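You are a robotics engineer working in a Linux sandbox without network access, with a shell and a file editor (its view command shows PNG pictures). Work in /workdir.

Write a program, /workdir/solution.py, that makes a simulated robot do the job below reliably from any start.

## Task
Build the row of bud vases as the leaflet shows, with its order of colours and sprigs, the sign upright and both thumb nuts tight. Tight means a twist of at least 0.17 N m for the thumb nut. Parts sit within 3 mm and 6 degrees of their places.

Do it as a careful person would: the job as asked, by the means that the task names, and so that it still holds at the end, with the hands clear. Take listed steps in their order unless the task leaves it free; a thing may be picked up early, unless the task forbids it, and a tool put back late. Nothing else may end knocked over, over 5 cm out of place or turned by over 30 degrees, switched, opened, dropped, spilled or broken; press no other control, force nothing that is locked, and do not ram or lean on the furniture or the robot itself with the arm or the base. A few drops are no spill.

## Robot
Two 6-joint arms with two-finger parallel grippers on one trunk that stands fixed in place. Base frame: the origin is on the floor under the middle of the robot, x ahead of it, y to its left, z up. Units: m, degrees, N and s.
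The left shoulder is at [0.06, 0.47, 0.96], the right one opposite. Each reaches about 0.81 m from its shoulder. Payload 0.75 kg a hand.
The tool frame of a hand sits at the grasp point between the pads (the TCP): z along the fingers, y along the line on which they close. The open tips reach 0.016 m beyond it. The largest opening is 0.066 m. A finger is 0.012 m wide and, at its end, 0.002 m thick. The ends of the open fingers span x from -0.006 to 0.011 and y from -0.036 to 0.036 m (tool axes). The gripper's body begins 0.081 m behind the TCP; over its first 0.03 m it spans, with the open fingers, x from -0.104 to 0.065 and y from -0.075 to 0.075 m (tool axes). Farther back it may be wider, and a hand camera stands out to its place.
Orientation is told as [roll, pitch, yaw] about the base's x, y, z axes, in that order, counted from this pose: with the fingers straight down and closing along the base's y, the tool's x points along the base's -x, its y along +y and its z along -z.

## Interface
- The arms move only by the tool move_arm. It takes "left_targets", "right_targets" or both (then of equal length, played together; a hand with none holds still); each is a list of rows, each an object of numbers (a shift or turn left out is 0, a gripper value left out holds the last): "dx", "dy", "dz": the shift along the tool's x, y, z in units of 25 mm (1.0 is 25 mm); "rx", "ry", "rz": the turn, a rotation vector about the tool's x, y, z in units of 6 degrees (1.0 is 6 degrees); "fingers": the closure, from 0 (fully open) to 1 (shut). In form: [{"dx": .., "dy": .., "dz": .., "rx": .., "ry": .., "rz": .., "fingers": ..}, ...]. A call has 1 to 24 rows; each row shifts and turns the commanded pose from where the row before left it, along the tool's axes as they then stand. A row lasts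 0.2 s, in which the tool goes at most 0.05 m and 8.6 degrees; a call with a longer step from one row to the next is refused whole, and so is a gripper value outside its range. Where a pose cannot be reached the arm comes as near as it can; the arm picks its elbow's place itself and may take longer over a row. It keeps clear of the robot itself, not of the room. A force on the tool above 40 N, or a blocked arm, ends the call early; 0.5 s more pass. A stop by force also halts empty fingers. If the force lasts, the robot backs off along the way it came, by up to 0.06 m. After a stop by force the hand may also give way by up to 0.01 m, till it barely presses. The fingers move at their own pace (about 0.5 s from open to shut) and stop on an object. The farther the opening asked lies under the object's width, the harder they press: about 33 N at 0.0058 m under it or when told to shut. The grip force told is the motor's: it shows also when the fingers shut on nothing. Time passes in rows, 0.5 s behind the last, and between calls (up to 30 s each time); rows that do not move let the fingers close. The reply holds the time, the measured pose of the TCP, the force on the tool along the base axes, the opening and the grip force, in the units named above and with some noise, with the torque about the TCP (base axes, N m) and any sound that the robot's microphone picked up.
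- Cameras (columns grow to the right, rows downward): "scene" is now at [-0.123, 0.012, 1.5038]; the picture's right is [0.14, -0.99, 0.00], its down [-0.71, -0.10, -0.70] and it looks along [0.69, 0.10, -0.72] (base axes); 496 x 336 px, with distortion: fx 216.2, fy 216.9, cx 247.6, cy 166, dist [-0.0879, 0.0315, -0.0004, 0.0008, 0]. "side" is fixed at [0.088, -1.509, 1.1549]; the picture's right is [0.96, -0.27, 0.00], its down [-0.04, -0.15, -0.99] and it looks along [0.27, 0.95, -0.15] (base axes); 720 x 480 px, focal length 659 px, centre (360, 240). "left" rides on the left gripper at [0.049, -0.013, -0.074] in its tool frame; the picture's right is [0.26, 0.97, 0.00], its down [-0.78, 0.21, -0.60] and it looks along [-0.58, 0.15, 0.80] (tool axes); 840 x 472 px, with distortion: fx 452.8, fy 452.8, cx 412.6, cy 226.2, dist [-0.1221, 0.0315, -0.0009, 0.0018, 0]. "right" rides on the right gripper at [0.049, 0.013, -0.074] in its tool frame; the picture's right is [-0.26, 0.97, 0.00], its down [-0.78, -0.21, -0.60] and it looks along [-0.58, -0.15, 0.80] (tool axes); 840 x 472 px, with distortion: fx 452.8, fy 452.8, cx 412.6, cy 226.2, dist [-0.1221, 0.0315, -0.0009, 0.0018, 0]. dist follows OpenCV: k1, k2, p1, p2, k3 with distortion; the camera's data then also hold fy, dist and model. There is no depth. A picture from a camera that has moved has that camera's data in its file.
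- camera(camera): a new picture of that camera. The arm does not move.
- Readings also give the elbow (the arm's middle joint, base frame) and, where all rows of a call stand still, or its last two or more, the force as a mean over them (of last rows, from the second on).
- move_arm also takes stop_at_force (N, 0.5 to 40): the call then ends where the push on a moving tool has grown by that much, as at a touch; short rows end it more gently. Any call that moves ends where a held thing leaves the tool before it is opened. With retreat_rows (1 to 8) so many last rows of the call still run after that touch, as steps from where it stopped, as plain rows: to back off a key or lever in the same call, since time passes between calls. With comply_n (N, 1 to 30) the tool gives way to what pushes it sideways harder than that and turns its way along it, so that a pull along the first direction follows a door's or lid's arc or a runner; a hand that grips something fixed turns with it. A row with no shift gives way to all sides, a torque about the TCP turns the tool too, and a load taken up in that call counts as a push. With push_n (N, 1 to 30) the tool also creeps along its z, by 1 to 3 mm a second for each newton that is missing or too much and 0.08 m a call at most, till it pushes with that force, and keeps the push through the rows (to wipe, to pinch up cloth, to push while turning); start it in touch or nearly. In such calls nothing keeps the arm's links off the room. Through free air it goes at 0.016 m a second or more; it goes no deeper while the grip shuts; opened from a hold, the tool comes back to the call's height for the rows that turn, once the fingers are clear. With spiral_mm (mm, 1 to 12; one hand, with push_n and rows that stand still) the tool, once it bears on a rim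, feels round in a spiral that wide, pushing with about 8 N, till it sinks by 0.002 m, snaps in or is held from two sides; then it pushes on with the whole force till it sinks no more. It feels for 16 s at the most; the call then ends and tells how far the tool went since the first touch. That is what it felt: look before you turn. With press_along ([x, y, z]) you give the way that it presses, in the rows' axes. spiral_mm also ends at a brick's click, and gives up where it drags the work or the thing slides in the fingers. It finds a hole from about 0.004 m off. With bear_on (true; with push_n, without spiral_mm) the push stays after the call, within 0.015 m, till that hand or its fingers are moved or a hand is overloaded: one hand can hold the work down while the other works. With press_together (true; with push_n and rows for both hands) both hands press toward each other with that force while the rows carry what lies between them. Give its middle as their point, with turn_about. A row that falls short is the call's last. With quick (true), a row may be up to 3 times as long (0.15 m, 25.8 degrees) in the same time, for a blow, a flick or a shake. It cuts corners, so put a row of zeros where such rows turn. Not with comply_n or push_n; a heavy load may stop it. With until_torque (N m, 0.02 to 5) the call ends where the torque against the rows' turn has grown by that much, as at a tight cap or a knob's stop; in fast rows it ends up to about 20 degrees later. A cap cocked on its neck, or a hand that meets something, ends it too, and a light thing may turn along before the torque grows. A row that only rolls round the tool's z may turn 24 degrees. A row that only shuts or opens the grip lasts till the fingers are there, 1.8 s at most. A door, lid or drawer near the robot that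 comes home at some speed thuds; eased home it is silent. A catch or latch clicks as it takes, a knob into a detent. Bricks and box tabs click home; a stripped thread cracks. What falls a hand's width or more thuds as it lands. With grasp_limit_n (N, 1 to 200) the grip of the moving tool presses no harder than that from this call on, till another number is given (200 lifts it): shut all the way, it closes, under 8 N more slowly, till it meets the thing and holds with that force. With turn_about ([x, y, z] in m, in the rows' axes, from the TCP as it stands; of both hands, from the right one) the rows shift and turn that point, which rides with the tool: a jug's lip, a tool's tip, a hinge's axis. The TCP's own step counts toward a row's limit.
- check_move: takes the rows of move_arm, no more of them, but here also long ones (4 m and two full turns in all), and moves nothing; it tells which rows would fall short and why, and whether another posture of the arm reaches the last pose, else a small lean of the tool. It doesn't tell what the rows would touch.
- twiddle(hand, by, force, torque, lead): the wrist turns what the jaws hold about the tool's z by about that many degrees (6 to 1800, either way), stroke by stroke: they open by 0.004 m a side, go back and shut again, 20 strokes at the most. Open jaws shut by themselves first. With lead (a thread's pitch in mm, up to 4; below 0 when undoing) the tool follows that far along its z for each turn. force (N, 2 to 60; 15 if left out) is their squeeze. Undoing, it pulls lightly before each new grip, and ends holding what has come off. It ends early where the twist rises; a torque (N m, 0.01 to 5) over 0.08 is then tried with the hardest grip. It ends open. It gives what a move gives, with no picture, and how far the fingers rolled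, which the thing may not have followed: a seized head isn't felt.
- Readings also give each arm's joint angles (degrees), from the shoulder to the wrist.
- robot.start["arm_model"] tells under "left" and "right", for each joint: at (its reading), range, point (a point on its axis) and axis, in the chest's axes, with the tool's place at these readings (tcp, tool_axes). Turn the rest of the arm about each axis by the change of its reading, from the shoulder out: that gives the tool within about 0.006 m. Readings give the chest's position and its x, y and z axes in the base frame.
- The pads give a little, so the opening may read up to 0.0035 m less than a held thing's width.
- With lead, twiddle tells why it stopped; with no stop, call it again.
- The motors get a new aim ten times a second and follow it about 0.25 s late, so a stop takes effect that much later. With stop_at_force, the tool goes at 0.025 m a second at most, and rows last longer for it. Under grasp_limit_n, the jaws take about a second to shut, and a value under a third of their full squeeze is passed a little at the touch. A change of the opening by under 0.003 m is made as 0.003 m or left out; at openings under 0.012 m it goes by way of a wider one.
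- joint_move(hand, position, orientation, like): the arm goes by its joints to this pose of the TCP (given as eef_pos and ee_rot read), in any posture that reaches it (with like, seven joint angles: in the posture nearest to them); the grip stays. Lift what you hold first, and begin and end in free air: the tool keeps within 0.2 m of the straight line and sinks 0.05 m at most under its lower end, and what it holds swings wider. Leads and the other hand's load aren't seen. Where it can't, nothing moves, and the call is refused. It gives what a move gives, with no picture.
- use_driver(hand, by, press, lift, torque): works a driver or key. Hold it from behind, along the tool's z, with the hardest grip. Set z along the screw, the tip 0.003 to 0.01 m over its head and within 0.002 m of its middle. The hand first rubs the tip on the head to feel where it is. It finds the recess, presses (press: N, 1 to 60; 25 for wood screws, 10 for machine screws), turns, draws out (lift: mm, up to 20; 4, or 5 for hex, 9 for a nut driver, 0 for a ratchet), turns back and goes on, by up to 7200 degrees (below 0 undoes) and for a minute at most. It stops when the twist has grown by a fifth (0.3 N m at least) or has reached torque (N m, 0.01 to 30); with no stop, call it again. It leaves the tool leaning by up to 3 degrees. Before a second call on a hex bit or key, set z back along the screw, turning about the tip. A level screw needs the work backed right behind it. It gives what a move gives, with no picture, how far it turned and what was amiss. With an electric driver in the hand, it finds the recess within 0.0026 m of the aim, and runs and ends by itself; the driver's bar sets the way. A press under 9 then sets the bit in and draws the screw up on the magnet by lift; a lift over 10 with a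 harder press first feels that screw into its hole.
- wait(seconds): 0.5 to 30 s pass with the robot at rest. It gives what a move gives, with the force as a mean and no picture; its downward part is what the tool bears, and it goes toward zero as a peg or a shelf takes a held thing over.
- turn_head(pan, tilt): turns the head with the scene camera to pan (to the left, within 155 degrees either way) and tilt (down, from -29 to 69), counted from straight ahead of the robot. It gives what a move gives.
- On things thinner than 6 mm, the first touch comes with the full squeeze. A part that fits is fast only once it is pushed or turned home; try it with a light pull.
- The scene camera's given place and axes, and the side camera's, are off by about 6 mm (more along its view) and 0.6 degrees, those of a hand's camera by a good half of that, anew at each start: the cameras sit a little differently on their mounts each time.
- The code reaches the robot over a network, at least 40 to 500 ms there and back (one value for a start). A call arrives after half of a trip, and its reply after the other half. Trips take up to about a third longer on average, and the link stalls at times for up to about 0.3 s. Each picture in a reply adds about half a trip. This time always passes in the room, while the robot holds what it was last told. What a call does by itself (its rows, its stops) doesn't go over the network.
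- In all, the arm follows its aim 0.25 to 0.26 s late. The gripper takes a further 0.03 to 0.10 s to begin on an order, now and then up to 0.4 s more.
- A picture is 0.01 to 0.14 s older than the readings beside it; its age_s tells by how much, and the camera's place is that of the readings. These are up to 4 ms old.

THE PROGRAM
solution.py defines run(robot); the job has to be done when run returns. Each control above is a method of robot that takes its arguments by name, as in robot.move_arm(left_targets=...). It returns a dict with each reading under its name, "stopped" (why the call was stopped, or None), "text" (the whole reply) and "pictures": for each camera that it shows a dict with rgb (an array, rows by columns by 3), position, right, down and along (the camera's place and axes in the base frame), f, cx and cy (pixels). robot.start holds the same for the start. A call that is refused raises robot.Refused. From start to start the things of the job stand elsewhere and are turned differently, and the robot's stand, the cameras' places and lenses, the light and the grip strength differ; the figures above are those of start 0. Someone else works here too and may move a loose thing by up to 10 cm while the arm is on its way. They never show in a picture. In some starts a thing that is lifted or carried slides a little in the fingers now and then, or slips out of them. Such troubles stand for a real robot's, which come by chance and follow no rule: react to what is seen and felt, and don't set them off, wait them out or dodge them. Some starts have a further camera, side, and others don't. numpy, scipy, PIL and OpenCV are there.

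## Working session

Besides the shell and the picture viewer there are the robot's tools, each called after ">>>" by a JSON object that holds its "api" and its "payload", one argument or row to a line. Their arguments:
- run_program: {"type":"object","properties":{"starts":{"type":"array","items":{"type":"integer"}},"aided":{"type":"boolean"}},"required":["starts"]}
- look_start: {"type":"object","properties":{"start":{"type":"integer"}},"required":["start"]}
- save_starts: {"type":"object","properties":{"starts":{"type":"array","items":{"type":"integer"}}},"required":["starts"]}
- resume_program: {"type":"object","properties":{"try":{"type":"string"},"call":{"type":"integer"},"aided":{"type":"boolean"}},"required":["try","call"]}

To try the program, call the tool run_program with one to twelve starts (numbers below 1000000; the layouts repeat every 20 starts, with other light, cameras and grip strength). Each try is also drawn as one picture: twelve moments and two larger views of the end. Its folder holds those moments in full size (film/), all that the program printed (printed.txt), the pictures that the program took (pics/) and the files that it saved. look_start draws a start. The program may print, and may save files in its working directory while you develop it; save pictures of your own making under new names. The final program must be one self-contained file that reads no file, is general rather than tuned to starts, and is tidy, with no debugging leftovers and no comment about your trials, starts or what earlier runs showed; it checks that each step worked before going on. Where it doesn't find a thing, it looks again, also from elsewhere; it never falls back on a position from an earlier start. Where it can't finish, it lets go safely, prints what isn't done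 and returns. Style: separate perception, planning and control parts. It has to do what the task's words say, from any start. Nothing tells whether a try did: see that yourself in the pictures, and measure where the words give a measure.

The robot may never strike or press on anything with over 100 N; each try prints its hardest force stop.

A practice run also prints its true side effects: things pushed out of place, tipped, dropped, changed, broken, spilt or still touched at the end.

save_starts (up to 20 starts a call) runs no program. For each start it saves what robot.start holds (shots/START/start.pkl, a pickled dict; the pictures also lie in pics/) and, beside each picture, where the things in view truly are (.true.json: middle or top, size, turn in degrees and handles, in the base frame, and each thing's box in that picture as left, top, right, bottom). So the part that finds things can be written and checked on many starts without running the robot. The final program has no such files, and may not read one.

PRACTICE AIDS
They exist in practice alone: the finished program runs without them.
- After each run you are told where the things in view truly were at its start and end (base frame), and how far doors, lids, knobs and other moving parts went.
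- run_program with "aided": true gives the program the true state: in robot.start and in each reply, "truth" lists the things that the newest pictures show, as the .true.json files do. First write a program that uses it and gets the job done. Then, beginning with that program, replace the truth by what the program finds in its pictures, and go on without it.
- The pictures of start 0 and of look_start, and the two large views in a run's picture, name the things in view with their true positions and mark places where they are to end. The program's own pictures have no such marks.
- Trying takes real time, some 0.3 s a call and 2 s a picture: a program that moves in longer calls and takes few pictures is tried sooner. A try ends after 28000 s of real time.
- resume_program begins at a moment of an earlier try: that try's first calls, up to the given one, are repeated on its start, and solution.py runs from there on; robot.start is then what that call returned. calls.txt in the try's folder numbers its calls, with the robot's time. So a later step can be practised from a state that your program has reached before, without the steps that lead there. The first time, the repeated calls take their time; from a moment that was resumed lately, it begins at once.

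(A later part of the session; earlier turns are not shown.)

```bash
cd /workdir; ls; ls src dev runs; wc -l src/*.py dev/*.py
```

```text
dev
pics
runs
shots
solution.py
src
start0
dev:
C.pkl
DD.pkl
G.json
H.py
R.py
S.py
__pycache__
a1.py
a10.py
a11.py
a12.py
a13.py
a14.py
a15.py
a16.py
a2.py
a3.py
a4.py
a5.py
a6.py
a7.py
a8.py
a9.py
ba.py
col1.pkl
col5.pkl
col8.pkl
e1.py
geo.py
lg.sh
lib0.py
lib1.py
m.png
m1.py
m2.png
mont.py
off.py
plot.py
summ.py
t1.py
t2.py
t3.py
t4.py
t5.py
t6.py

runs:
002_start0
003_start0
003_start5
004_start1
004_start5
004_start8
005_start2
006_start1
007_start1
008_start2
008_start3

src:
a_math.py
b_shape.py
c_kinematics.py
d_kit.py
e_world.py
f_picture.py
g_view.py
h_eyes.py
i_plan.py
j_control.py
k_job.py
   106 src/a_math.py
   151 src/b_shape.py
    80 src/c_kinematics.py
   100 src/d_kit.py
   183 src/e_world.py
   106 src/f_picture.py
   284 src/g_view.py
    47 src/h_eyes.py
   179 src/i_plan.py
   149 src/j_control.py
   123 src/k_job.py
    57 dev/H.py
     7 dev/R.py
    14 dev/S.py
     7 dev/a1.py
    18 dev/a10.py
     9 dev/a11.py
    26 dev/a12.py
    14 dev/a13.py
     9 dev/a14.py
    11 dev/a15.py
    10 dev/a16.py
    20 dev/a2.py
    20 dev/a3.py
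     9 dev/a4.py
     6 dev/a5.py
    19 dev/a6.py
    43 dev/a7.py
    32 dev/a8.py
    54 dev/a9.py
    32 dev/ba.py
    18 dev/e1.py
    27 dev/geo.py
    35 dev/lib0.py
    88 dev/lib1.py
    19 dev/m1.py
    13 dev/mont.py
    69 dev/off.py
    20 dev/plot.py
    13 dev/summ.py
    24 dev/t1.py
    44 dev/t2.py
    10 dev/t3.py
    12 dev/t4.py
    11 dev/t5.py
    16 dev/t6.py
  2344 total
```

```bash
cd /workdir; cat src/a_math.py src/b_shape.py src/c_kinematics.py
```

```text
import itertools
from dataclasses import dataclass

import cv2
import numpy as np
from scipy.spatial import ConvexHull
from scipy.spatial.transform import Rotation

# =====================================================================================
# Rigid-body helpers
# =====================================================================================

MM = 0.001
DEG = np.pi / 180
X, Y, Z = np.eye(3)
FINGERS_DOWN = np.diag([-1.0, 1.0, -1.0])


def unit(v):
    v = np.asarray(v, float)
    return v / np.maximum(np.linalg.norm(v, axis=-1, keepdims=True), 1e-12)


def length(v):
    return float(np.linalg.norm(v))


def rotation(vector):
    return cv2.Rodrigues(np.asarray(vector, float))[0]


def rotation_vector(matrix):
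    return Rotation.from_matrix(matrix[:3, :3]).as_rotvec()


def wrap(angle, period=2 * np.pi):
    return (angle + period / 2) % period - period / 2


def pose(position=(0, 0, 0), axes=None):
    result = np.eye(4)
    result[:3, 3] = position
    if axes is not None:
        result[:3, :3] = axes
    return result


def level_pose(x, y, z, yaw=0.0):
    return pose((x, y, z), rotation(Z * yaw))


def inverse(frame):
    return pose(-frame[:3, :3].T @ frame[:3, 3], frame[:3, :3].T)


def carry(frame, points):
    return np.asarray(points, float) @ frame[:3, :3].T + frame[:3, 3]


def shifted(frame, offset):
    return pose(frame[:3, 3] + offset, frame[:3, :3])


def yaw_of(frame):
    return float(np.arctan2(frame[1, 0], frame[0, 0]))


def tilt_of(frame):
    return float(np.arccos(np.clip(frame[2, 2], -1, 1)))


def difference(goal, frame):
    """Shift and turn, in the outer axes, that take frame to goal."""
    return np.r_[goal[:3, 3] - frame[:3, 3], rotation_vector(goal[:3, :3] @ frame[:3, :3].T)]


def displaced(frame, step):
    return pose(frame[:3, 3] + step[:3], rotation(step[3:]) @ frame[:3, :3])


def blend(start, goal, share):
    return displaced(start, difference(goal, start) * share)


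def twist_map(frame):
    """Takes a small shift and turn in the frame's axes to one about the outer origin."""
    result = np.zeros((6, 6))
    result[:3, :3] = result[3:, 3:] = frame[:3, :3]
    result[:3, 3:] = np.cross(frame[:3, 3], frame[:3, :3].T).T
    return result


def spread(shift_mm, turn_deg):
    """Six standard deviations; either half is one number or one for each axis."""
    return np.r_[np.ones(3) * shift_mm * MM, np.ones(3) * turn_deg * DEG]


def lattice(*axes):
    return np.stack(np.meshgrid(*axes, indexing="ij"), -1).reshape(-1, len(axes))


def around(reach, step):
    count = int(reach / step + 1e-6)
    return np.arange(-count, count + 1) * step


# =====================================================================================
# Shapes: the edges that a thing shows, and the solids with which it hides other things
# =====================================================================================

class Shape:
    """Built from boxes, flat loops and turned profiles; all sizes are given in millimetres."""

    def __init__(self, spacing=1.5):
        self.spacing = spacing
        self.edge_count = 0
        self.creases = np.zeros((0, 14))  # point, tangent, two face normals, edge number, step
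        self.turned = np.zeros((0, 6))    # radius, height, their slopes, edge number, step
        self.hulls = []                   # outward planes of each convex solid
        self.drums = []                   # radius, bottom, top
        self.corners = np.zeros((0, 3))
        self.patches = []                 # colour, points that show it

    @property
    def middle(self):
        return (self.corners.min(0) + self.corners.max(0)) / 2

    @property
    def size(self):
        """The radius of a ball about the middle that holds all of it."""
        return length(np.ptp(self.corners, axis=0)) / 2

    def _add(self, points, tangents, face_a, face_b, step):
        columns = [points * MM, tangents, face_a, face_b, [self.edge_count, step * MM]]
        rows = np.hstack([np.broadcast_to(c, (len(points), np.shape(c)[-1])) for c in columns])
        self.creases = np.vstack([self.creases, rows])
        self.edge_count += 1

    def line(self, start, end, face_a=Z, face_b=Z):
        start, end = np.array(start, float), np.array(end, float)
        count = int(length(end - start) / self.spacing + 1.37)
        shares = (np.arange(count)[:, None] + 0.5) / count
        self._add(start + shares * (end - start), unit(end - start), face_a, face_b,
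                  length(end - start) / count)
        return self

    def rectangle(self, x, y, z, size_x, size_y):
        corners = [(x + a * size_x / 2, y + b * size_y / 2, z)
                   for a, b in ((-1, -1), (1, -1), (1, 1), (-1, 1))]
        for start, end in zip(corners, corners[1:] + corners[:1]):
            self.line(start, end)
        return self

    def circle(self, x, y, z, radius, face=Z, wall=False):
        count = max(12, int(2 * np.pi * radius / self.spacing))
        angles = np.arange(count) * 2 * np.pi / count
        outward = np.c_[np.cos(angles), np.sin(angles), np.zeros(count)]
        self._add(outward * radius + (x, y, z), np.cross(Z, outward), face,
                  outward if wall else face, 2 * np.pi * radius / count)
        return self

    def box(self, x, y, size_x, size_y, bottom, top, edges=("top", "sides", "bottom")):
        middle = np.array([x, y, (bottom + top) / 2])
        half = np.array([size_x, size_y, top - bottom]) / 2
        self.hull(middle + lattice((-1, 1), (-1, 1), (-1, 1)) * half)
        walls = [X, Y, -X, -Y]
        pairs = {"top": [(wall, Z) for wall in walls], "bottom": [(wall, -Z) for wall in walls],
                 "sides": list(zip(walls, walls[1:] + walls[:1]))}
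        for face_a, face_b in (pair for name in edges for pair in pairs[name]):
            centre = middle + (face_a + face_b) * half
            along = np.cross(face_a, face_b) * half
            self.line(centre - along, centre + along, face_a, face_b)
        return self

    def profile(self, points):
        """A surface turned about z through (radius, height) points, from the bottom up."""
        points = np.array(points, float)
        for start, end in zip(points, points[1:]):
            count = int(length(end - start) / self.spacing + 1.37)
            shares = (np.arange(count)[:, None] + 0.5) / count
            rest = [*unit(end - start), self.edge_count, length(end - start) / count * MM]
            rows = np.c_[(start + shares * (end - start)) * MM, np.tile(rest, (count, 1))]
            self.turned = np.vstack([self.turned, rows])
            self.drum(min(start[0], end[0]), start[1], end[1])
        self.edge_count += 2
        return self

    def drum(self, radius, bottom, top):
        self.drums.append((radius * MM, bottom * MM, top * MM))
        angles, heights = lattice(np.arange(8) * np.pi / 4, (bottom, top)).T
        rims = np.c_[radius * np.cos(angles), radius * np.sin(angles), heights]
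        self.corners = np.vstack([self.corners, rims * MM])
        return self

    def hull(self, corners):
        corners = np.array(corners) * MM
        self.hulls.append(np.unique(ConvexHull(corners).equations.round(6), axis=0))
        self.corners = np.vstack([self.corners, corners])
        return self

    def patch(self, colour, xs, ys, zs):
        self.patches.append((colour, lattice(xs, ys, zs) * MM))
        return self

    def surface(self):
        """Points spread over the outside."""
        sides = [self.outline(eye)[0][::6] for eye in (X + Z / 9, Y - Z / 9, -X - Y)]
        return np.vstack([self.corners, *sides])

    def outline(self, eye):
        """Points, tangents, edge numbers and spacings of the edges that face the eye."""
        sight = unit(eye - self.creases[:, :3])
        facing = np.maximum((sight * self.creases[:, 6:9]).sum(1),
                            (sight * self.creases[:, 9:12]).sum(1))
        parts = [self.creases[facing > 0.08][:, [0, 1, 2, 3, 4, 5, 12, 13]]]
        radius, height, out, up, number, step = self.turned.T
        cosine = (radius + (eye[2] - height) * out / up) / max(length(eye[:2]), 1e-6)
        for side in (0, 1):
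            angle = np.arctan2(eye[1], eye[0]) + (2 * side - 1) * np.arccos(np.clip(cosine, -1, 1))
            cos, sin = np.cos(angle), np.sin(angle)
            points = np.c_[radius * cos, radius * sin, height]
            tangents = unit(np.cross(np.c_[up * cos, up * sin, -out], eye - points))
            parts.append(np.c_[points, tangents, number + side, step][np.abs(cosine) < 0.97])
        rows = np.vstack(parts)
        return rows[:, :3], rows[:, 3:6], rows[:, 6].astype(int), rows[:, 7]

    def hides(self, eye, points, margin):
        """Which points lie behind the solids, grown by margin, as seen from the eye."""
        rays = points - eye
        rays[np.abs(rays) < 1e-9] = 1e-9
        hidden = np.zeros(len(points), bool)
        for planes in self.hulls:
            rate = rays @ planes[:, :3].T + 1e-12
            crossing = (margin - planes[:, :3] @ eye - planes[:, 3]) / rate
            enter = np.where(rate < 0, crossing, -np.inf).max(1)
            leave = np.where(rate > 0, crossing, np.inf).min(1)
            hidden |= (enter < np.minimum(leave, 1)) & (leave > 0)
        square = (rays[:, :2] ** 2).sum(1)
        nearest = -(rays[:, :2] @ eye[:2]) / square
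        miss = eye[:2] @ eye[:2] - nearest ** 2 * square
        for radius, bottom, top in self.drums:
            half = np.sqrt(np.maximum((radius + margin) ** 2 - miss, 0) / square)
            a, b = (bottom - margin - eye[2]) / rays[:, 2], (top + margin - eye[2]) / rays[:, 2]
            enter = np.maximum(nearest - half, np.minimum(a, b))
            leave = np.minimum(nearest + half, np.maximum(a, b))
            hidden |= (enter < np.minimum(leave, 1)) & (leave > 0)
        return hidden

    def gaps(self, points):
        """About how far each point lies outside the solids; below zero inside."""
        gaps = [(points @ planes[:, :3].T + planes[:, 3]).max(1) for planes in self.hulls]
        radial, height = np.hypot(points[:, 0], points[:, 1]), points[:, 2]
        gaps += [np.maximum(radial - radius, np.maximum(bottom - height, height - top))
                 for radius, bottom, top in self.drums]
        return np.min(gaps, axis=0)


# =====================================================================================
# The robot's build
# =====================================================================================

SIDES = {"left": 1, "right": -1}
SHOULDER = np.array([0.06, 0.47, 0.96])
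FULL_OPENING = 0.066
HAND_CAMERA_PLACE = np.array([0.049, -0.013, -0.074])
HAND_CAMERA_DOWN = np.array([-0.7757, 0.2054, -0.5968])
HAND_CAMERA_ALONG = np.array([-0.5770, 0.1528, 0.8023])


def hand_camera_mount(side):
    mirror = (1, SIDES[side], 1)
    along = unit(HAND_CAMERA_ALONG * mirror)
    right = unit(np.cross(HAND_CAMERA_DOWN * mirror, along))
    return pose(HAND_CAMERA_PLACE * mirror, np.c_[right, np.cross(along, right), along])


def finger_sections(sign):
    """Corners of a finger's tip, root, knuckle and heel in mm, y counted from its pad."""
    sections = [[(-1.1, 0, 16), (9, 0, 16), (9, 1.6, 16), (-1.1, 1.6, 16)],
                [(-19.2, 4.9, -36), (18.8, 5.6, -36), (18.8, 26, -36), (-19.2, 23, -36)],
                [(-24, 5, -42), (26, 5, -42), (26, 29, -42), (-24, 29, -42)],
                [(-24, 5, -80), (26, 5, -80), (26, 29, -80), (-24, 29, -80)]]
    return np.array(sections) * (1, sign, 1)


def finger_shape(sign):
    tip, root, knuckle, heel = finger_sections(sign)
    faces = unit(np.cross(root - tip, np.roll(root, -1, axis=0) - tip)) * sign
    shape = Shape(0.7).hull([*tip, *root]).hull([*root, *knuckle, *heel])
    for k in range(4):
        shape.line(tip[k], tip[k] + 0.85 * (root[k] - tip[k]), faces[k], faces[k - 1])
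    return shape.line(tip[0], tip[1], faces[0], Z)


class Chain:
    """An arm from its shoulder: waist, shoulder, elbow, forearm roll, wrist pitch, wrist roll."""

    AXES = (Z, Y, Y, Z, Y, Z)
    LINKS = np.array([(0, 0, 0), (0.05955, 0, 0.3), (0, 0, 0.2), (0, 0, 0.1),
                      (0, 0, 0.1048), (0, 0, 0.095)])
    WEIGHTS = ((1, 0.5, 9.8), (2, 1.0, 7.8), (5, 0.0, 8.8))  # link, share of its length, newtons

    def __init__(self, angles):
        self.angles = np.array(angles, float)
        turn, self.axes, self.joints = np.eye(3), np.zeros((6, 3)), np.zeros((7, 3))
        for k, (axis, link) in enumerate(zip(self.AXES, self.LINKS)):
            self.axes[k] = turn @ axis
            turn = turn @ rotation(axis * angles[k])
            self.joints[k + 1] = self.joints[k] + turn @ link
        self.tool = pose(self.joints[6], turn)

    def jacobian(self, point):
        return np.c_[np.cross(self.axes, point - self.joints[:6]), self.axes].T

    def loads(self):
        """The torque of the arm's own weight on each joint."""
        torques = np.zeros(6)
        for link, share, weight in self.WEIGHTS:
            place = self.joints[link] * (1 - share) + self.joints[link + 1] * share
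            torques[:link + 1] -= weight * self.jacobian(place)[2, :link + 1]
        return torques

    @classmethod
    def solve(cls, tool):
        """Joint angles for a tool pose; out of reach, those of the stretched arm."""
        upper, fore, hand = (length(cls.LINKS[part].sum(0)) for part in np.s_[:2, 2:4, 4:])
        crook = np.arctan2(cls.LINKS[1, 0], cls.LINKS[1, 2])
        wrist = tool[:3, 3] - hand * tool[:3, 2]
        waist = np.arctan2(wrist[1], wrist[0])
        bend = np.arccos(np.clip((wrist @ wrist - upper ** 2 - fore ** 2) / (2 * upper * fore), -1, 1))
        lean = (np.arctan2(length(wrist[:2]), wrist[2])
                - np.arctan2(fore * np.sin(bend), upper + fore * np.cos(bend)))
        rest = (rotation(Z * waist) @ rotation(Y * (lean + bend))).T @ tool[:3, :3]
        return np.array([waist, lean - crook, bend + crook, np.arctan2(rest[1, 2], rest[0, 2]),
                         np.arccos(np.clip(rest[2, 2], -1, 1)), np.arctan2(rest[2, 1], -rest[2, 0])])
```

```bash
cd /workdir; cat src/d_kit.py src/e_world.py src/f_picture.py
```

```text
# =====================================================================================
# The kit: sizes of its parts and of the tray it comes on, and the leaflet's order
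# =====================================================================================

VASE_COLOURS = ("red", "orange", "white", "green", "blue", "purple")  # from the left
SPRIG_SEATS = {"money plant": (0, 2, 4), "flower": (1, 3, 5)}

# In millimetres. The base's x points away from its sign slot, its y to the left.
TRAY_HEIGHT, REST_HEIGHT = 6, 14
BASE_HEIGHT, ROW_X, SLOT_X = 24, 12, -31
SEAT_YS = (135, 81, 27, -27, -81, -135)
SOCKET_YS = (177, -177)
SEAT_DEPTH, SOCKET_DEPTH, SLOT_DEPTH = 9, 18, 8
POST_SHOULDER, POST_HEIGHT, VASE_HEIGHT, RAIL_HEIGHT, SIGN_HEIGHT = 82.5, 100, 94, 10, 30

# Log ratios red/green and blue/green, and log brightness against the tray's wood.
COLOURS = {
    "pine": (0.14, -0.26, 0.0), "walnut": (0.24, -0.22, -0.62), "brass": (0.24, -0.9, -0.45),
    "red": (1.1, 0.12, -0.8), "orange": (0.69, -0.75, -0.62), "white": (0.04, -0.05, 0.0),
    "green": (-0.52, -0.74, -0.7), "blue": (-0.68, 0.62, -0.62), "purple": (0.46, 0.72, -0.66),
    "yellow": (0.12, -1.45, -0.33), "leaf": (-0.26, -0.72, -0.87), "cream": (0.09, -0.17, -0.15),
}


def tray_shape():
    shape = Shape(3).box(0, 0, 339, 859, -TRAY_HEIGHT, 0, ("top",))
    return shape.patch("pine", (-150, 145), np.linspace(-400, 400, 9), (0,))


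def rack_shapes():
    """The racks on the tray, each with its place in the tray's axes."""
    rests = Shape()
    for y in (-108, 108):
        rests.box(0, y, 70, 11.8, 0, REST_HEIGHT, ("top",))
    return {"post rack": (Shape().box(0, 0, 44, 130, 0, 16, ("top", "bottom")), (-45, -305)),
            "sprig rack": (Shape().box(0, 0, 110, 170, 0, 40), (80, -315)),
            "sign rack": (Shape().box(0, 0, 30, 98.5, 0, 8, ("top", "bottom")), (-125, 320)),
            "rail rack": (rests, (50, 0))}


def surroundings_shape():
    """Room to stay out of: the table, the leaflet leaning behind the tray, and what lies beside."""
    shape = Shape().box(0, 0, 900, 1600, -100, -TRAY_HEIGHT, ())
    for y in (-630, 630):
        shape.box(0, y, 500, 380, -100, 60, ())
    return shape.hull([(x, y, z) for x, z in ((170, 0), (400, 0), (400, 300), (250, 300))
                       for y in (-450, 450)])


def base_shape():
    shape = Shape().box(0, 0, 90, 400, 0, BASE_HEIGHT).rectangle(SLOT_X, 0, BASE_HEIGHT, 6.8, 71.6)
    for y in SEAT_YS:
        shape.circle(ROW_X, y, BASE_HEIGHT, 20.75)
    for y in SOCKET_YS:
        shape.rectangle(ROW_X, y, BASE_HEIGHT, 18.7, 18.7)
    return shape.patch("walnut", (-36, 36), np.linspace(-190, 190, 9), (BASE_HEIGHT - 2,))


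def rail_shape():
    shape = Shape().box(0, 0, 38, 390, 0, RAIL_HEIGHT)
    for radius, ys in ((11, SEAT_YS), (3.9, SOCKET_YS)):
        for y in ys:
            shape.circle(0, y, RAIL_HEIGHT, radius)
    return shape.patch("walnut", (-12, 12), (-188, -108, -54, 0, 54, 108, 188), (RAIL_HEIGHT - 2,))


def post_shape():
    shape = Shape(1).box(0, 0, 17.6, 17.6, 0, POST_SHOULDER)
    shape.profile([(2.9, POST_SHOULDER), (2.9, POST_HEIGHT - 2)])
    shape.drum(2, POST_SHOULDER, POST_HEIGHT)
    return shape.patch("walnut", (-3, 3), (-3, 3), (35, 50, 65, 77))


def vase_shape(colour):
    shape = Shape(1)
    shape.profile([(19.85, 4), (19.85, 54), (19.2, 57), (18.2, 60), (15.5, 63), (8.8, 68.5)])
    shape.profile([(8.8, 68.5), (8.65, 87)]).profile([(9.1, 89), (9.1, 92.5)])
    shape.drum(8.3, 60, VASE_HEIGHT).drum(19, 0, 4)
    shape.circle(0, 0, VASE_HEIGHT, 6.4).circle(0, 0, 1, 19.55, -Z, wall=True)
    return shape.patch(colour, (-9, 9), (-9, 9), (14, 32, 50)).patch(colour, (0,), (0,), (66, 76, 86))


def sign_shape():
    shape = Shape(1).box(0, 0, 4.9, 69.6, 0, SIGN_HEIGHT)
    return shape.patch("cream", (0,), (-31, -15, 0, 15, 31), (SIGN_HEIGHT - 2,))


def nut_shape():
    shape = Shape(0.8).profile([(11.9, 1), (11.9, 10)]).drum(11, 0, 15).drum(5, 15, 17)
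    shape.circle(0, 0, 0.5, 11.9, -Z, wall=True).circle(0, 0, 15, 11.3)
    return shape.patch("brass", (-4, 4), (-4, 4), (6, 10))


def sprig_shape(kind):
    stem, top, colour = {"flower": (140, 148, "yellow"), "money plant": (124, 172, "leaf")}[kind]
    shape = Shape(1).profile([(2, 1), (2, stem)]).drum(19, stem, top)
    shape.patch("leaf", (0,), (0,), np.linspace(50, stem - 10, 8))
    return shape.patch(colour, (-8, 8), (-8, 8), ((stem + top) / 2,))


# =====================================================================================
# World model: the poses of the robot's and the kit's parts, with one joint covariance
# =====================================================================================

class Body:
    """A rigid thing with an uncertain pose, given in the axes of the body that carries it."""

    def __init__(self, world, name, shape=None, parent=None, local=None, doubt=np.zeros(6)):
        self.world, self.name, self.shape, self.parent = world, name, shape, parent
        self.located = local is not None
        self.local = np.eye(4) if local is None else local
        self.slots = world.allocate(doubt)
        world.bodies.append(self)

    @property
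    def pose(self):
        return self.local if self.parent is None else self.parent.pose @ self.local

    @property
    def kind(self):
        return self.name.split()[-1]

    @property
    def position(self):
        return self.pose[:3, 3]

    def at(self, x, y, z):
        """The pose of a point given in millimetres in this body's axes."""
        return self.pose @ pose(np.array([x, y, z]) * MM)

    def rides_on(self, other):
        return self is other or (self.parent is not None and self.parent.rides_on(other))

    def twists(self):
        """How this body moves with each number of the world's state."""
        result = np.zeros((6, len(self.world.covariance)))
        result[:, self.slots] = twist_map(self.pose)
        return result if self.parent is None else result + self.parent.twists()

    def state(self):
        return self.parent, self.local, self.located

    def restore(self, state):
        self.parent, self.local, self.located = state

    def correct(self, change):
        step = change[self.slots]
        self.local = self.local @ pose(step[:3], rotation(step[3:]))


class Hand(Body):
    """The true tool frame: the joint readings, corrected for zero offsets and flex under load."""

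    OFFSET_DOUBT = np.array([1.5, 0.8, 0.8, 3.0, 3.0, 3.0]) * DEG
    FLEX_DOUBT = np.array([0, 0.1, 0.1, 0.2, 0.2, 0]) * DEG
    SLOP = spread(0.25, 0.06)

    def __init__(self, world, side):
        self.side = side
        self.shoulder = SHOULDER * (1, SIDES[side], 1)
        stand = Body(world, f"{side} stand", local=pose(self.shoulder), doubt=spread(6, (0.5, 0.5, 0)))
        super().__init__(world, f"{side} hand", None, stand, np.eye(4), self.SLOP)
        self.error_slots = world.allocate(np.r_[self.OFFSET_DOUBT, self.FLEX_DOUBT])
        self.errors = np.zeros(12)
        self.readings, self.loads, self.opening = np.zeros(6), np.zeros(6), FULL_OPENING
        self.chain = Chain(self.readings)
        self.camera = Body(world, side, None, self, hand_camera_mount(side), spread(3, 0.3))
        self.fingers = {sign: Body(world, f"{side} finger", finger_shape(sign), self, np.eye(4))
                        for sign in (1, -1)}

    @property
    def pose(self):
        return self.parent.pose @ self.chain.tool @ self.local

    def read(self, told_pose, opening):
        self.readings = Chain.solve(shifted(told_pose, -self.shoulder))
        self.loads, self.opening = Chain(self.readings).loads(), opening
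        self._bend()
        self.world.put(self, self.parent, np.eye(4), self.SLOP)
        for sign, finger in self.fingers.items():
            self.world.put(finger, self, pose(Y * sign * opening / 2), spread((0.1, 0.25, 0.1), 0.1))

    def angles_for(self, tool):
        """The true joint angles that put the tool at a pose."""
        return Chain.solve(inverse(self.parent.pose) @ tool)

    def tool_at(self, angles):
        return self.parent.pose @ Chain(angles).tool

    def misreading(self, loads):
        return self.errors[:6] + self.errors[6:] * loads

    def twists(self):
        result = super().twists()
        joints = twist_map(self.parent.pose) @ self.chain.jacobian(np.zeros(3))
        result[:, self.error_slots] = np.c_[joints, joints * self.loads]
        return result

    def state(self):
        return super().state(), self.errors

    def restore(self, state):
        super().restore(state[0])
        self.errors = state[1]
        self._bend()

    def correct(self, change):
        super().correct(change)
        self.errors = self.errors + change[self.error_slots]
        self._bend()

    def _bend(self):
        self.chain = Chain(self.readings + self.misreading(self.loads))


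class World:
    def __init__(self):
        self.bodies, self.covariance = [], np.zeros((0, 0))
        self.hands = {side: Hand(self, side) for side in SIDES}
        self.head = Body(self, "head", local=np.eye(4))
        self.scene_camera = Body(self, "scene", None, self.head, np.eye(4), spread((7, 7, 18), 0.5))
        self.tray = Body(self, "tray", tray_shape())
        self.racks = {name: Body(self, name, shape, self.tray, level_pose(x * MM, y * MM, 0),
                                 spread((0.7, 0.7, 0.2), (0, 0, 0.2)))
                      for name, (shape, (x, y)) in rack_shapes().items()}
        self.surroundings = Body(self, "surroundings", surroundings_shape(), self.tray, np.eye(4))
        self.base = Body(self, "base", base_shape())
        self.rail = Body(self, "rail", rail_shape())
        self.sign = Body(self, "sign", sign_shape())
        self.posts = [Body(self, "post", post_shape()) for _ in SOCKET_YS]
        self.nuts = [Body(self, "nut", nut_shape()) for _ in SOCKET_YS]
        self.vases = [Body(self, f"{colour} vase", vase_shape(colour)) for colour in VASE_COLOURS]
        self.sprigs = [Body(self, f"{kind} sprig", sprig_shape(kind))
                       for kind, seats in SPRIG_SEATS.items() for _ in seats]
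        self.parts = [self.base, self.rail, self.sign, *self.posts, *self.nuts, *self.vases,
                      *self.sprigs]

    def things(self):
        """All located bodies other than the robot's."""
        kit = [self.tray, *self.racks.values(), *self.parts] if self.tray.located else []
        return [body for body in kit if body.located]

    def held_by(self, hand):
        return next((part for part in self.parts if part.located and part.parent is hand), None)

    def allocate(self, doubt):
        first = len(self.covariance)
        self.covariance = np.pad(self.covariance, (0, len(doubt)))
        self.covariance[first:, first:] = np.diag(doubt ** 2)
        return slice(first, first + len(doubt))

    def put(self, body, parent, local, doubt, about=None):
        """Gives a body a new carrier and pose, and forgets what was known of the old one."""
        body.parent, body.local, body.located = parent, local, True
        self.covariance[body.slots] = self.covariance[:, body.slots] = 0
        self.unsettle(body, doubt, about)

    def unsettle(self, body, doubt, about=None):
        """Adds doubt to a body's pose, given in its own axes or in those of the frame about."""
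        spans = twist_map(np.eye(4) if about is None else inverse(body.pose) @ about) * doubt
        self.covariance[body.slots, body.slots] += spans @ spans.T

    def doubt(self, body, reference, point):
        """Standard deviations of a point of a body, and of its turn, against a reference body."""
        twists = twist_map(pose(-point)) @ (body.twists() - reference.twists())
        return np.sqrt(np.maximum(np.diag(twists @ self.covariance @ twists.T), 0))

    def own_doubt(self, body):
        """How far a body's points may lie from where its carrier is thought to have them."""
        variances = np.diag(self.covariance)[body.slots]
        return float(np.sqrt(variances[:3].max() + variances[3:].max() * body.shape.size ** 2))

    def state(self):
        return [body.state() for body in self.bodies], self.covariance.copy()

    def restore(self, state, change=None):
        self.covariance = state[1].copy()
        for body, saved in zip(self.bodies, state[0]):
            body.restore(saved)
            if change is not None:
                body.correct(change)


# =====================================================================================
# Perception: pictures
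# =====================================================================================

class Picture:
    """One camera picture with its lens and its colour gradients."""

    DIRECTIONS = 8
    USUAL_PINE_TONE = np.array([5.13, 4.99, 4.73])

    def __init__(self, data):
        self.rgb = np.ascontiguousarray(data["rgb"])
        self.height, self.width = self.rgb.shape[:2]
        self.focal = np.array([data["f"], data.get("fy", data["f"])], float)
        self.centre = np.array([data["cx"], data["cy"]], float)
        self.distortion = np.array(data.get("dist", np.zeros(5)), float)
        axes = np.array([data["right"], data["down"], data["along"]], float).T
        self.told_pose = pose(data["position"], Rotation.from_matrix(axes).as_matrix())
        self.smooth = cv2.GaussianBlur(self.rgb.astype(np.float32), (0, 0), 0.8)
        self.slope_x = cv2.Sobel(self.smooth, cv2.CV_32F, 1, 0, scale=1 / 8)
        self.slope_y = cv2.Sobel(self.smooth, cv2.CV_32F, 0, 1, scale=1 / 8)
        grain = np.median(np.linalg.norm(self.slope_x[::3, ::3], axis=2))
        self.faintest = max(1.0, 2.2 * float(grain))
        self.free = np.zeros((self.height, self.width), np.uint8)
        self.free[3:-3, 3:-3] = 1
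        self.tones = np.log(self.smooth + 12)
        self.pine_tone = self.USUAL_PINE_TONE
        self._nearness = {}

    def project(self, points):
        """Pixels of points in the camera's axes; what is out of sight lands far outside."""
        depth = np.maximum(points[..., 2], 1e-4)
        x, y = np.clip(points[..., 0] / depth, -3, 3), np.clip(points[..., 1] / depth, -3, 3)
        k1, k2, p1, p2, k3 = self.distortion
        r2 = np.minimum(x * x + y * y, 2.6)
        gain = 1 + r2 * (k1 + r2 * (k2 + r2 * k3))
        bent = np.stack([x * gain + 2 * p1 * x * y + p2 * (r2 + 2 * x * x),
                         y * gain + 2 * p2 * x * y + p1 * (r2 + 2 * y * y)], -1)
        return bent * self.focal + self.centre

    def rays(self, pixels):
        flat = (np.asarray(pixels, float).reshape(-1, 1, 2) - self.centre) / self.focal
        straight = cv2.undistortPoints(flat, np.eye(3), self.distortion).reshape(-1, 2)
        return unit(np.c_[straight, np.ones(len(straight))])

    def cells(self, pixels):
        """Row and column indices of pixels, held within the picture's rim."""
        return (np.clip(np.rint(pixels[..., 1]), 0, self.height - 1).astype(int),
                np.clip(np.rint(pixels[..., 0]), 0, self.width - 1).astype(int))

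    def shows(self, pixels):
        return self.free[self.cells(pixels)] > 0

    def likeness(self, pixels, colour):
        """From 0 to 1: how well the pixels show a colour, with the tray's wood as the standard."""
        tones = self.tones[self.cells(pixels)] - self.pine_tone
        tint, brightness = np.array(COLOURS[colour][:2]), COLOURS[colour][2]
        miss = tones[..., ::2] - tones[..., 1:2] + COLOURS["pine"][:2] - tint
        paler = miss @ unit(tint) / (0.06 + 0.35 * length(tint))
        other_hue = miss @ (unit(tint)[::-1] * (1, -1)) / (0.06 + 0.12 * length(tint))
        lighter = (tones.mean(-1) - brightness) / 0.35
        return np.exp(-0.25 * (paler ** 2 + other_hue ** 2 + lighter ** 2))

    def edges_across(self, pixels, normals, reach, keep=4):
        """Offsets along the normals, and clearness from 0 to 1, of the edges near the pixels."""
        steps = np.arange(-reach - 1, reach + 2)
        grid = (pixels[:, None] + steps[None, :, None] * normals[:, None]).astype(np.float32)
        sideways = (1.5 * normals[:, None, ::-1] * (1, -1)).astype(np.float32)
        slope_x, slope_y = (sum(cv2.remap(slope, grid + k * sideways, None, cv2.INTER_LINEAR)
                                for k in (-1, 0, 1)) / 3 for slope in (self.slope_x, self.slope_y))
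        nx, ny = normals[:, 0, None, None], normals[:, 1, None, None]
        across = np.linalg.norm(slope_x * nx + slope_y * ny, axis=2)
        along = np.linalg.norm(slope_y * nx - slope_x * ny, axis=2)[:, 1:-1]
        before, here, after = across[:, :-2], across[:, 1:-1], across[:, 2:]
        peak = (here > before) & (here >= after) & self.shows(grid[:, 1:-1])
        peak &= (here > self.faintest) & (along < 0.4 * here + 0.3 * self.faintest)
        clearness = np.where(peak, here / (here + 4 * self.faintest), 0)
        offsets = steps[1:-1] + 0.5 * (before - after) / np.minimum(before - 2 * here + after, -1e-6)
        best = np.argsort(-clearness, axis=1)[:, :keep]
        return (np.take_along_axis(np.where(peak, offsets, 0), best, 1),
                np.take_along_axis(clearness, best, 1))

    def nearness(self, pixels, normals, slack):
        """From 0 to 1: how near each pixel lies to an edge that runs the right way."""
        if slack not in self._nearness:
            self._nearness[slack] = np.exp(-0.5 * (self._edge_distances() / slack) ** 2)
        return self._nearness[slack][(self._direction(normals[..., 0], normals[..., 1]),
                                      *self.cells(pixels))]

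    def _direction(self, x, y):
        return np.rint(np.arctan2(y, x) * self.DIRECTIONS / np.pi).astype(int) % self.DIRECTIONS

    def _edge_distances(self):
        channel = (self.slope_x ** 2 + self.slope_y ** 2).argmax(2)[..., None]
        x, y = (np.take_along_axis(s, channel, 2)[..., 0] for s in (self.slope_x, self.slope_y))
        edges = cv2.Canny((x * 16).astype(np.int16), (y * 16).astype(np.int16),
                          14 * self.faintest, 28 * self.faintest, L2gradient=True)
        edges = (edges > 0) & (self.free > 0)
        angle = np.arctan2(y, x)
        layers = []
        for k in range(self.DIRECTIONS):
            alike = np.abs(wrap(angle - k * np.pi / self.DIRECTIONS, np.pi)) < 20 * DEG
            layers.append(cv2.distanceTransform((~(edges & alike)).astype(np.uint8), cv2.DIST_L2, 3))
        return np.minimum(layers, 100)
```

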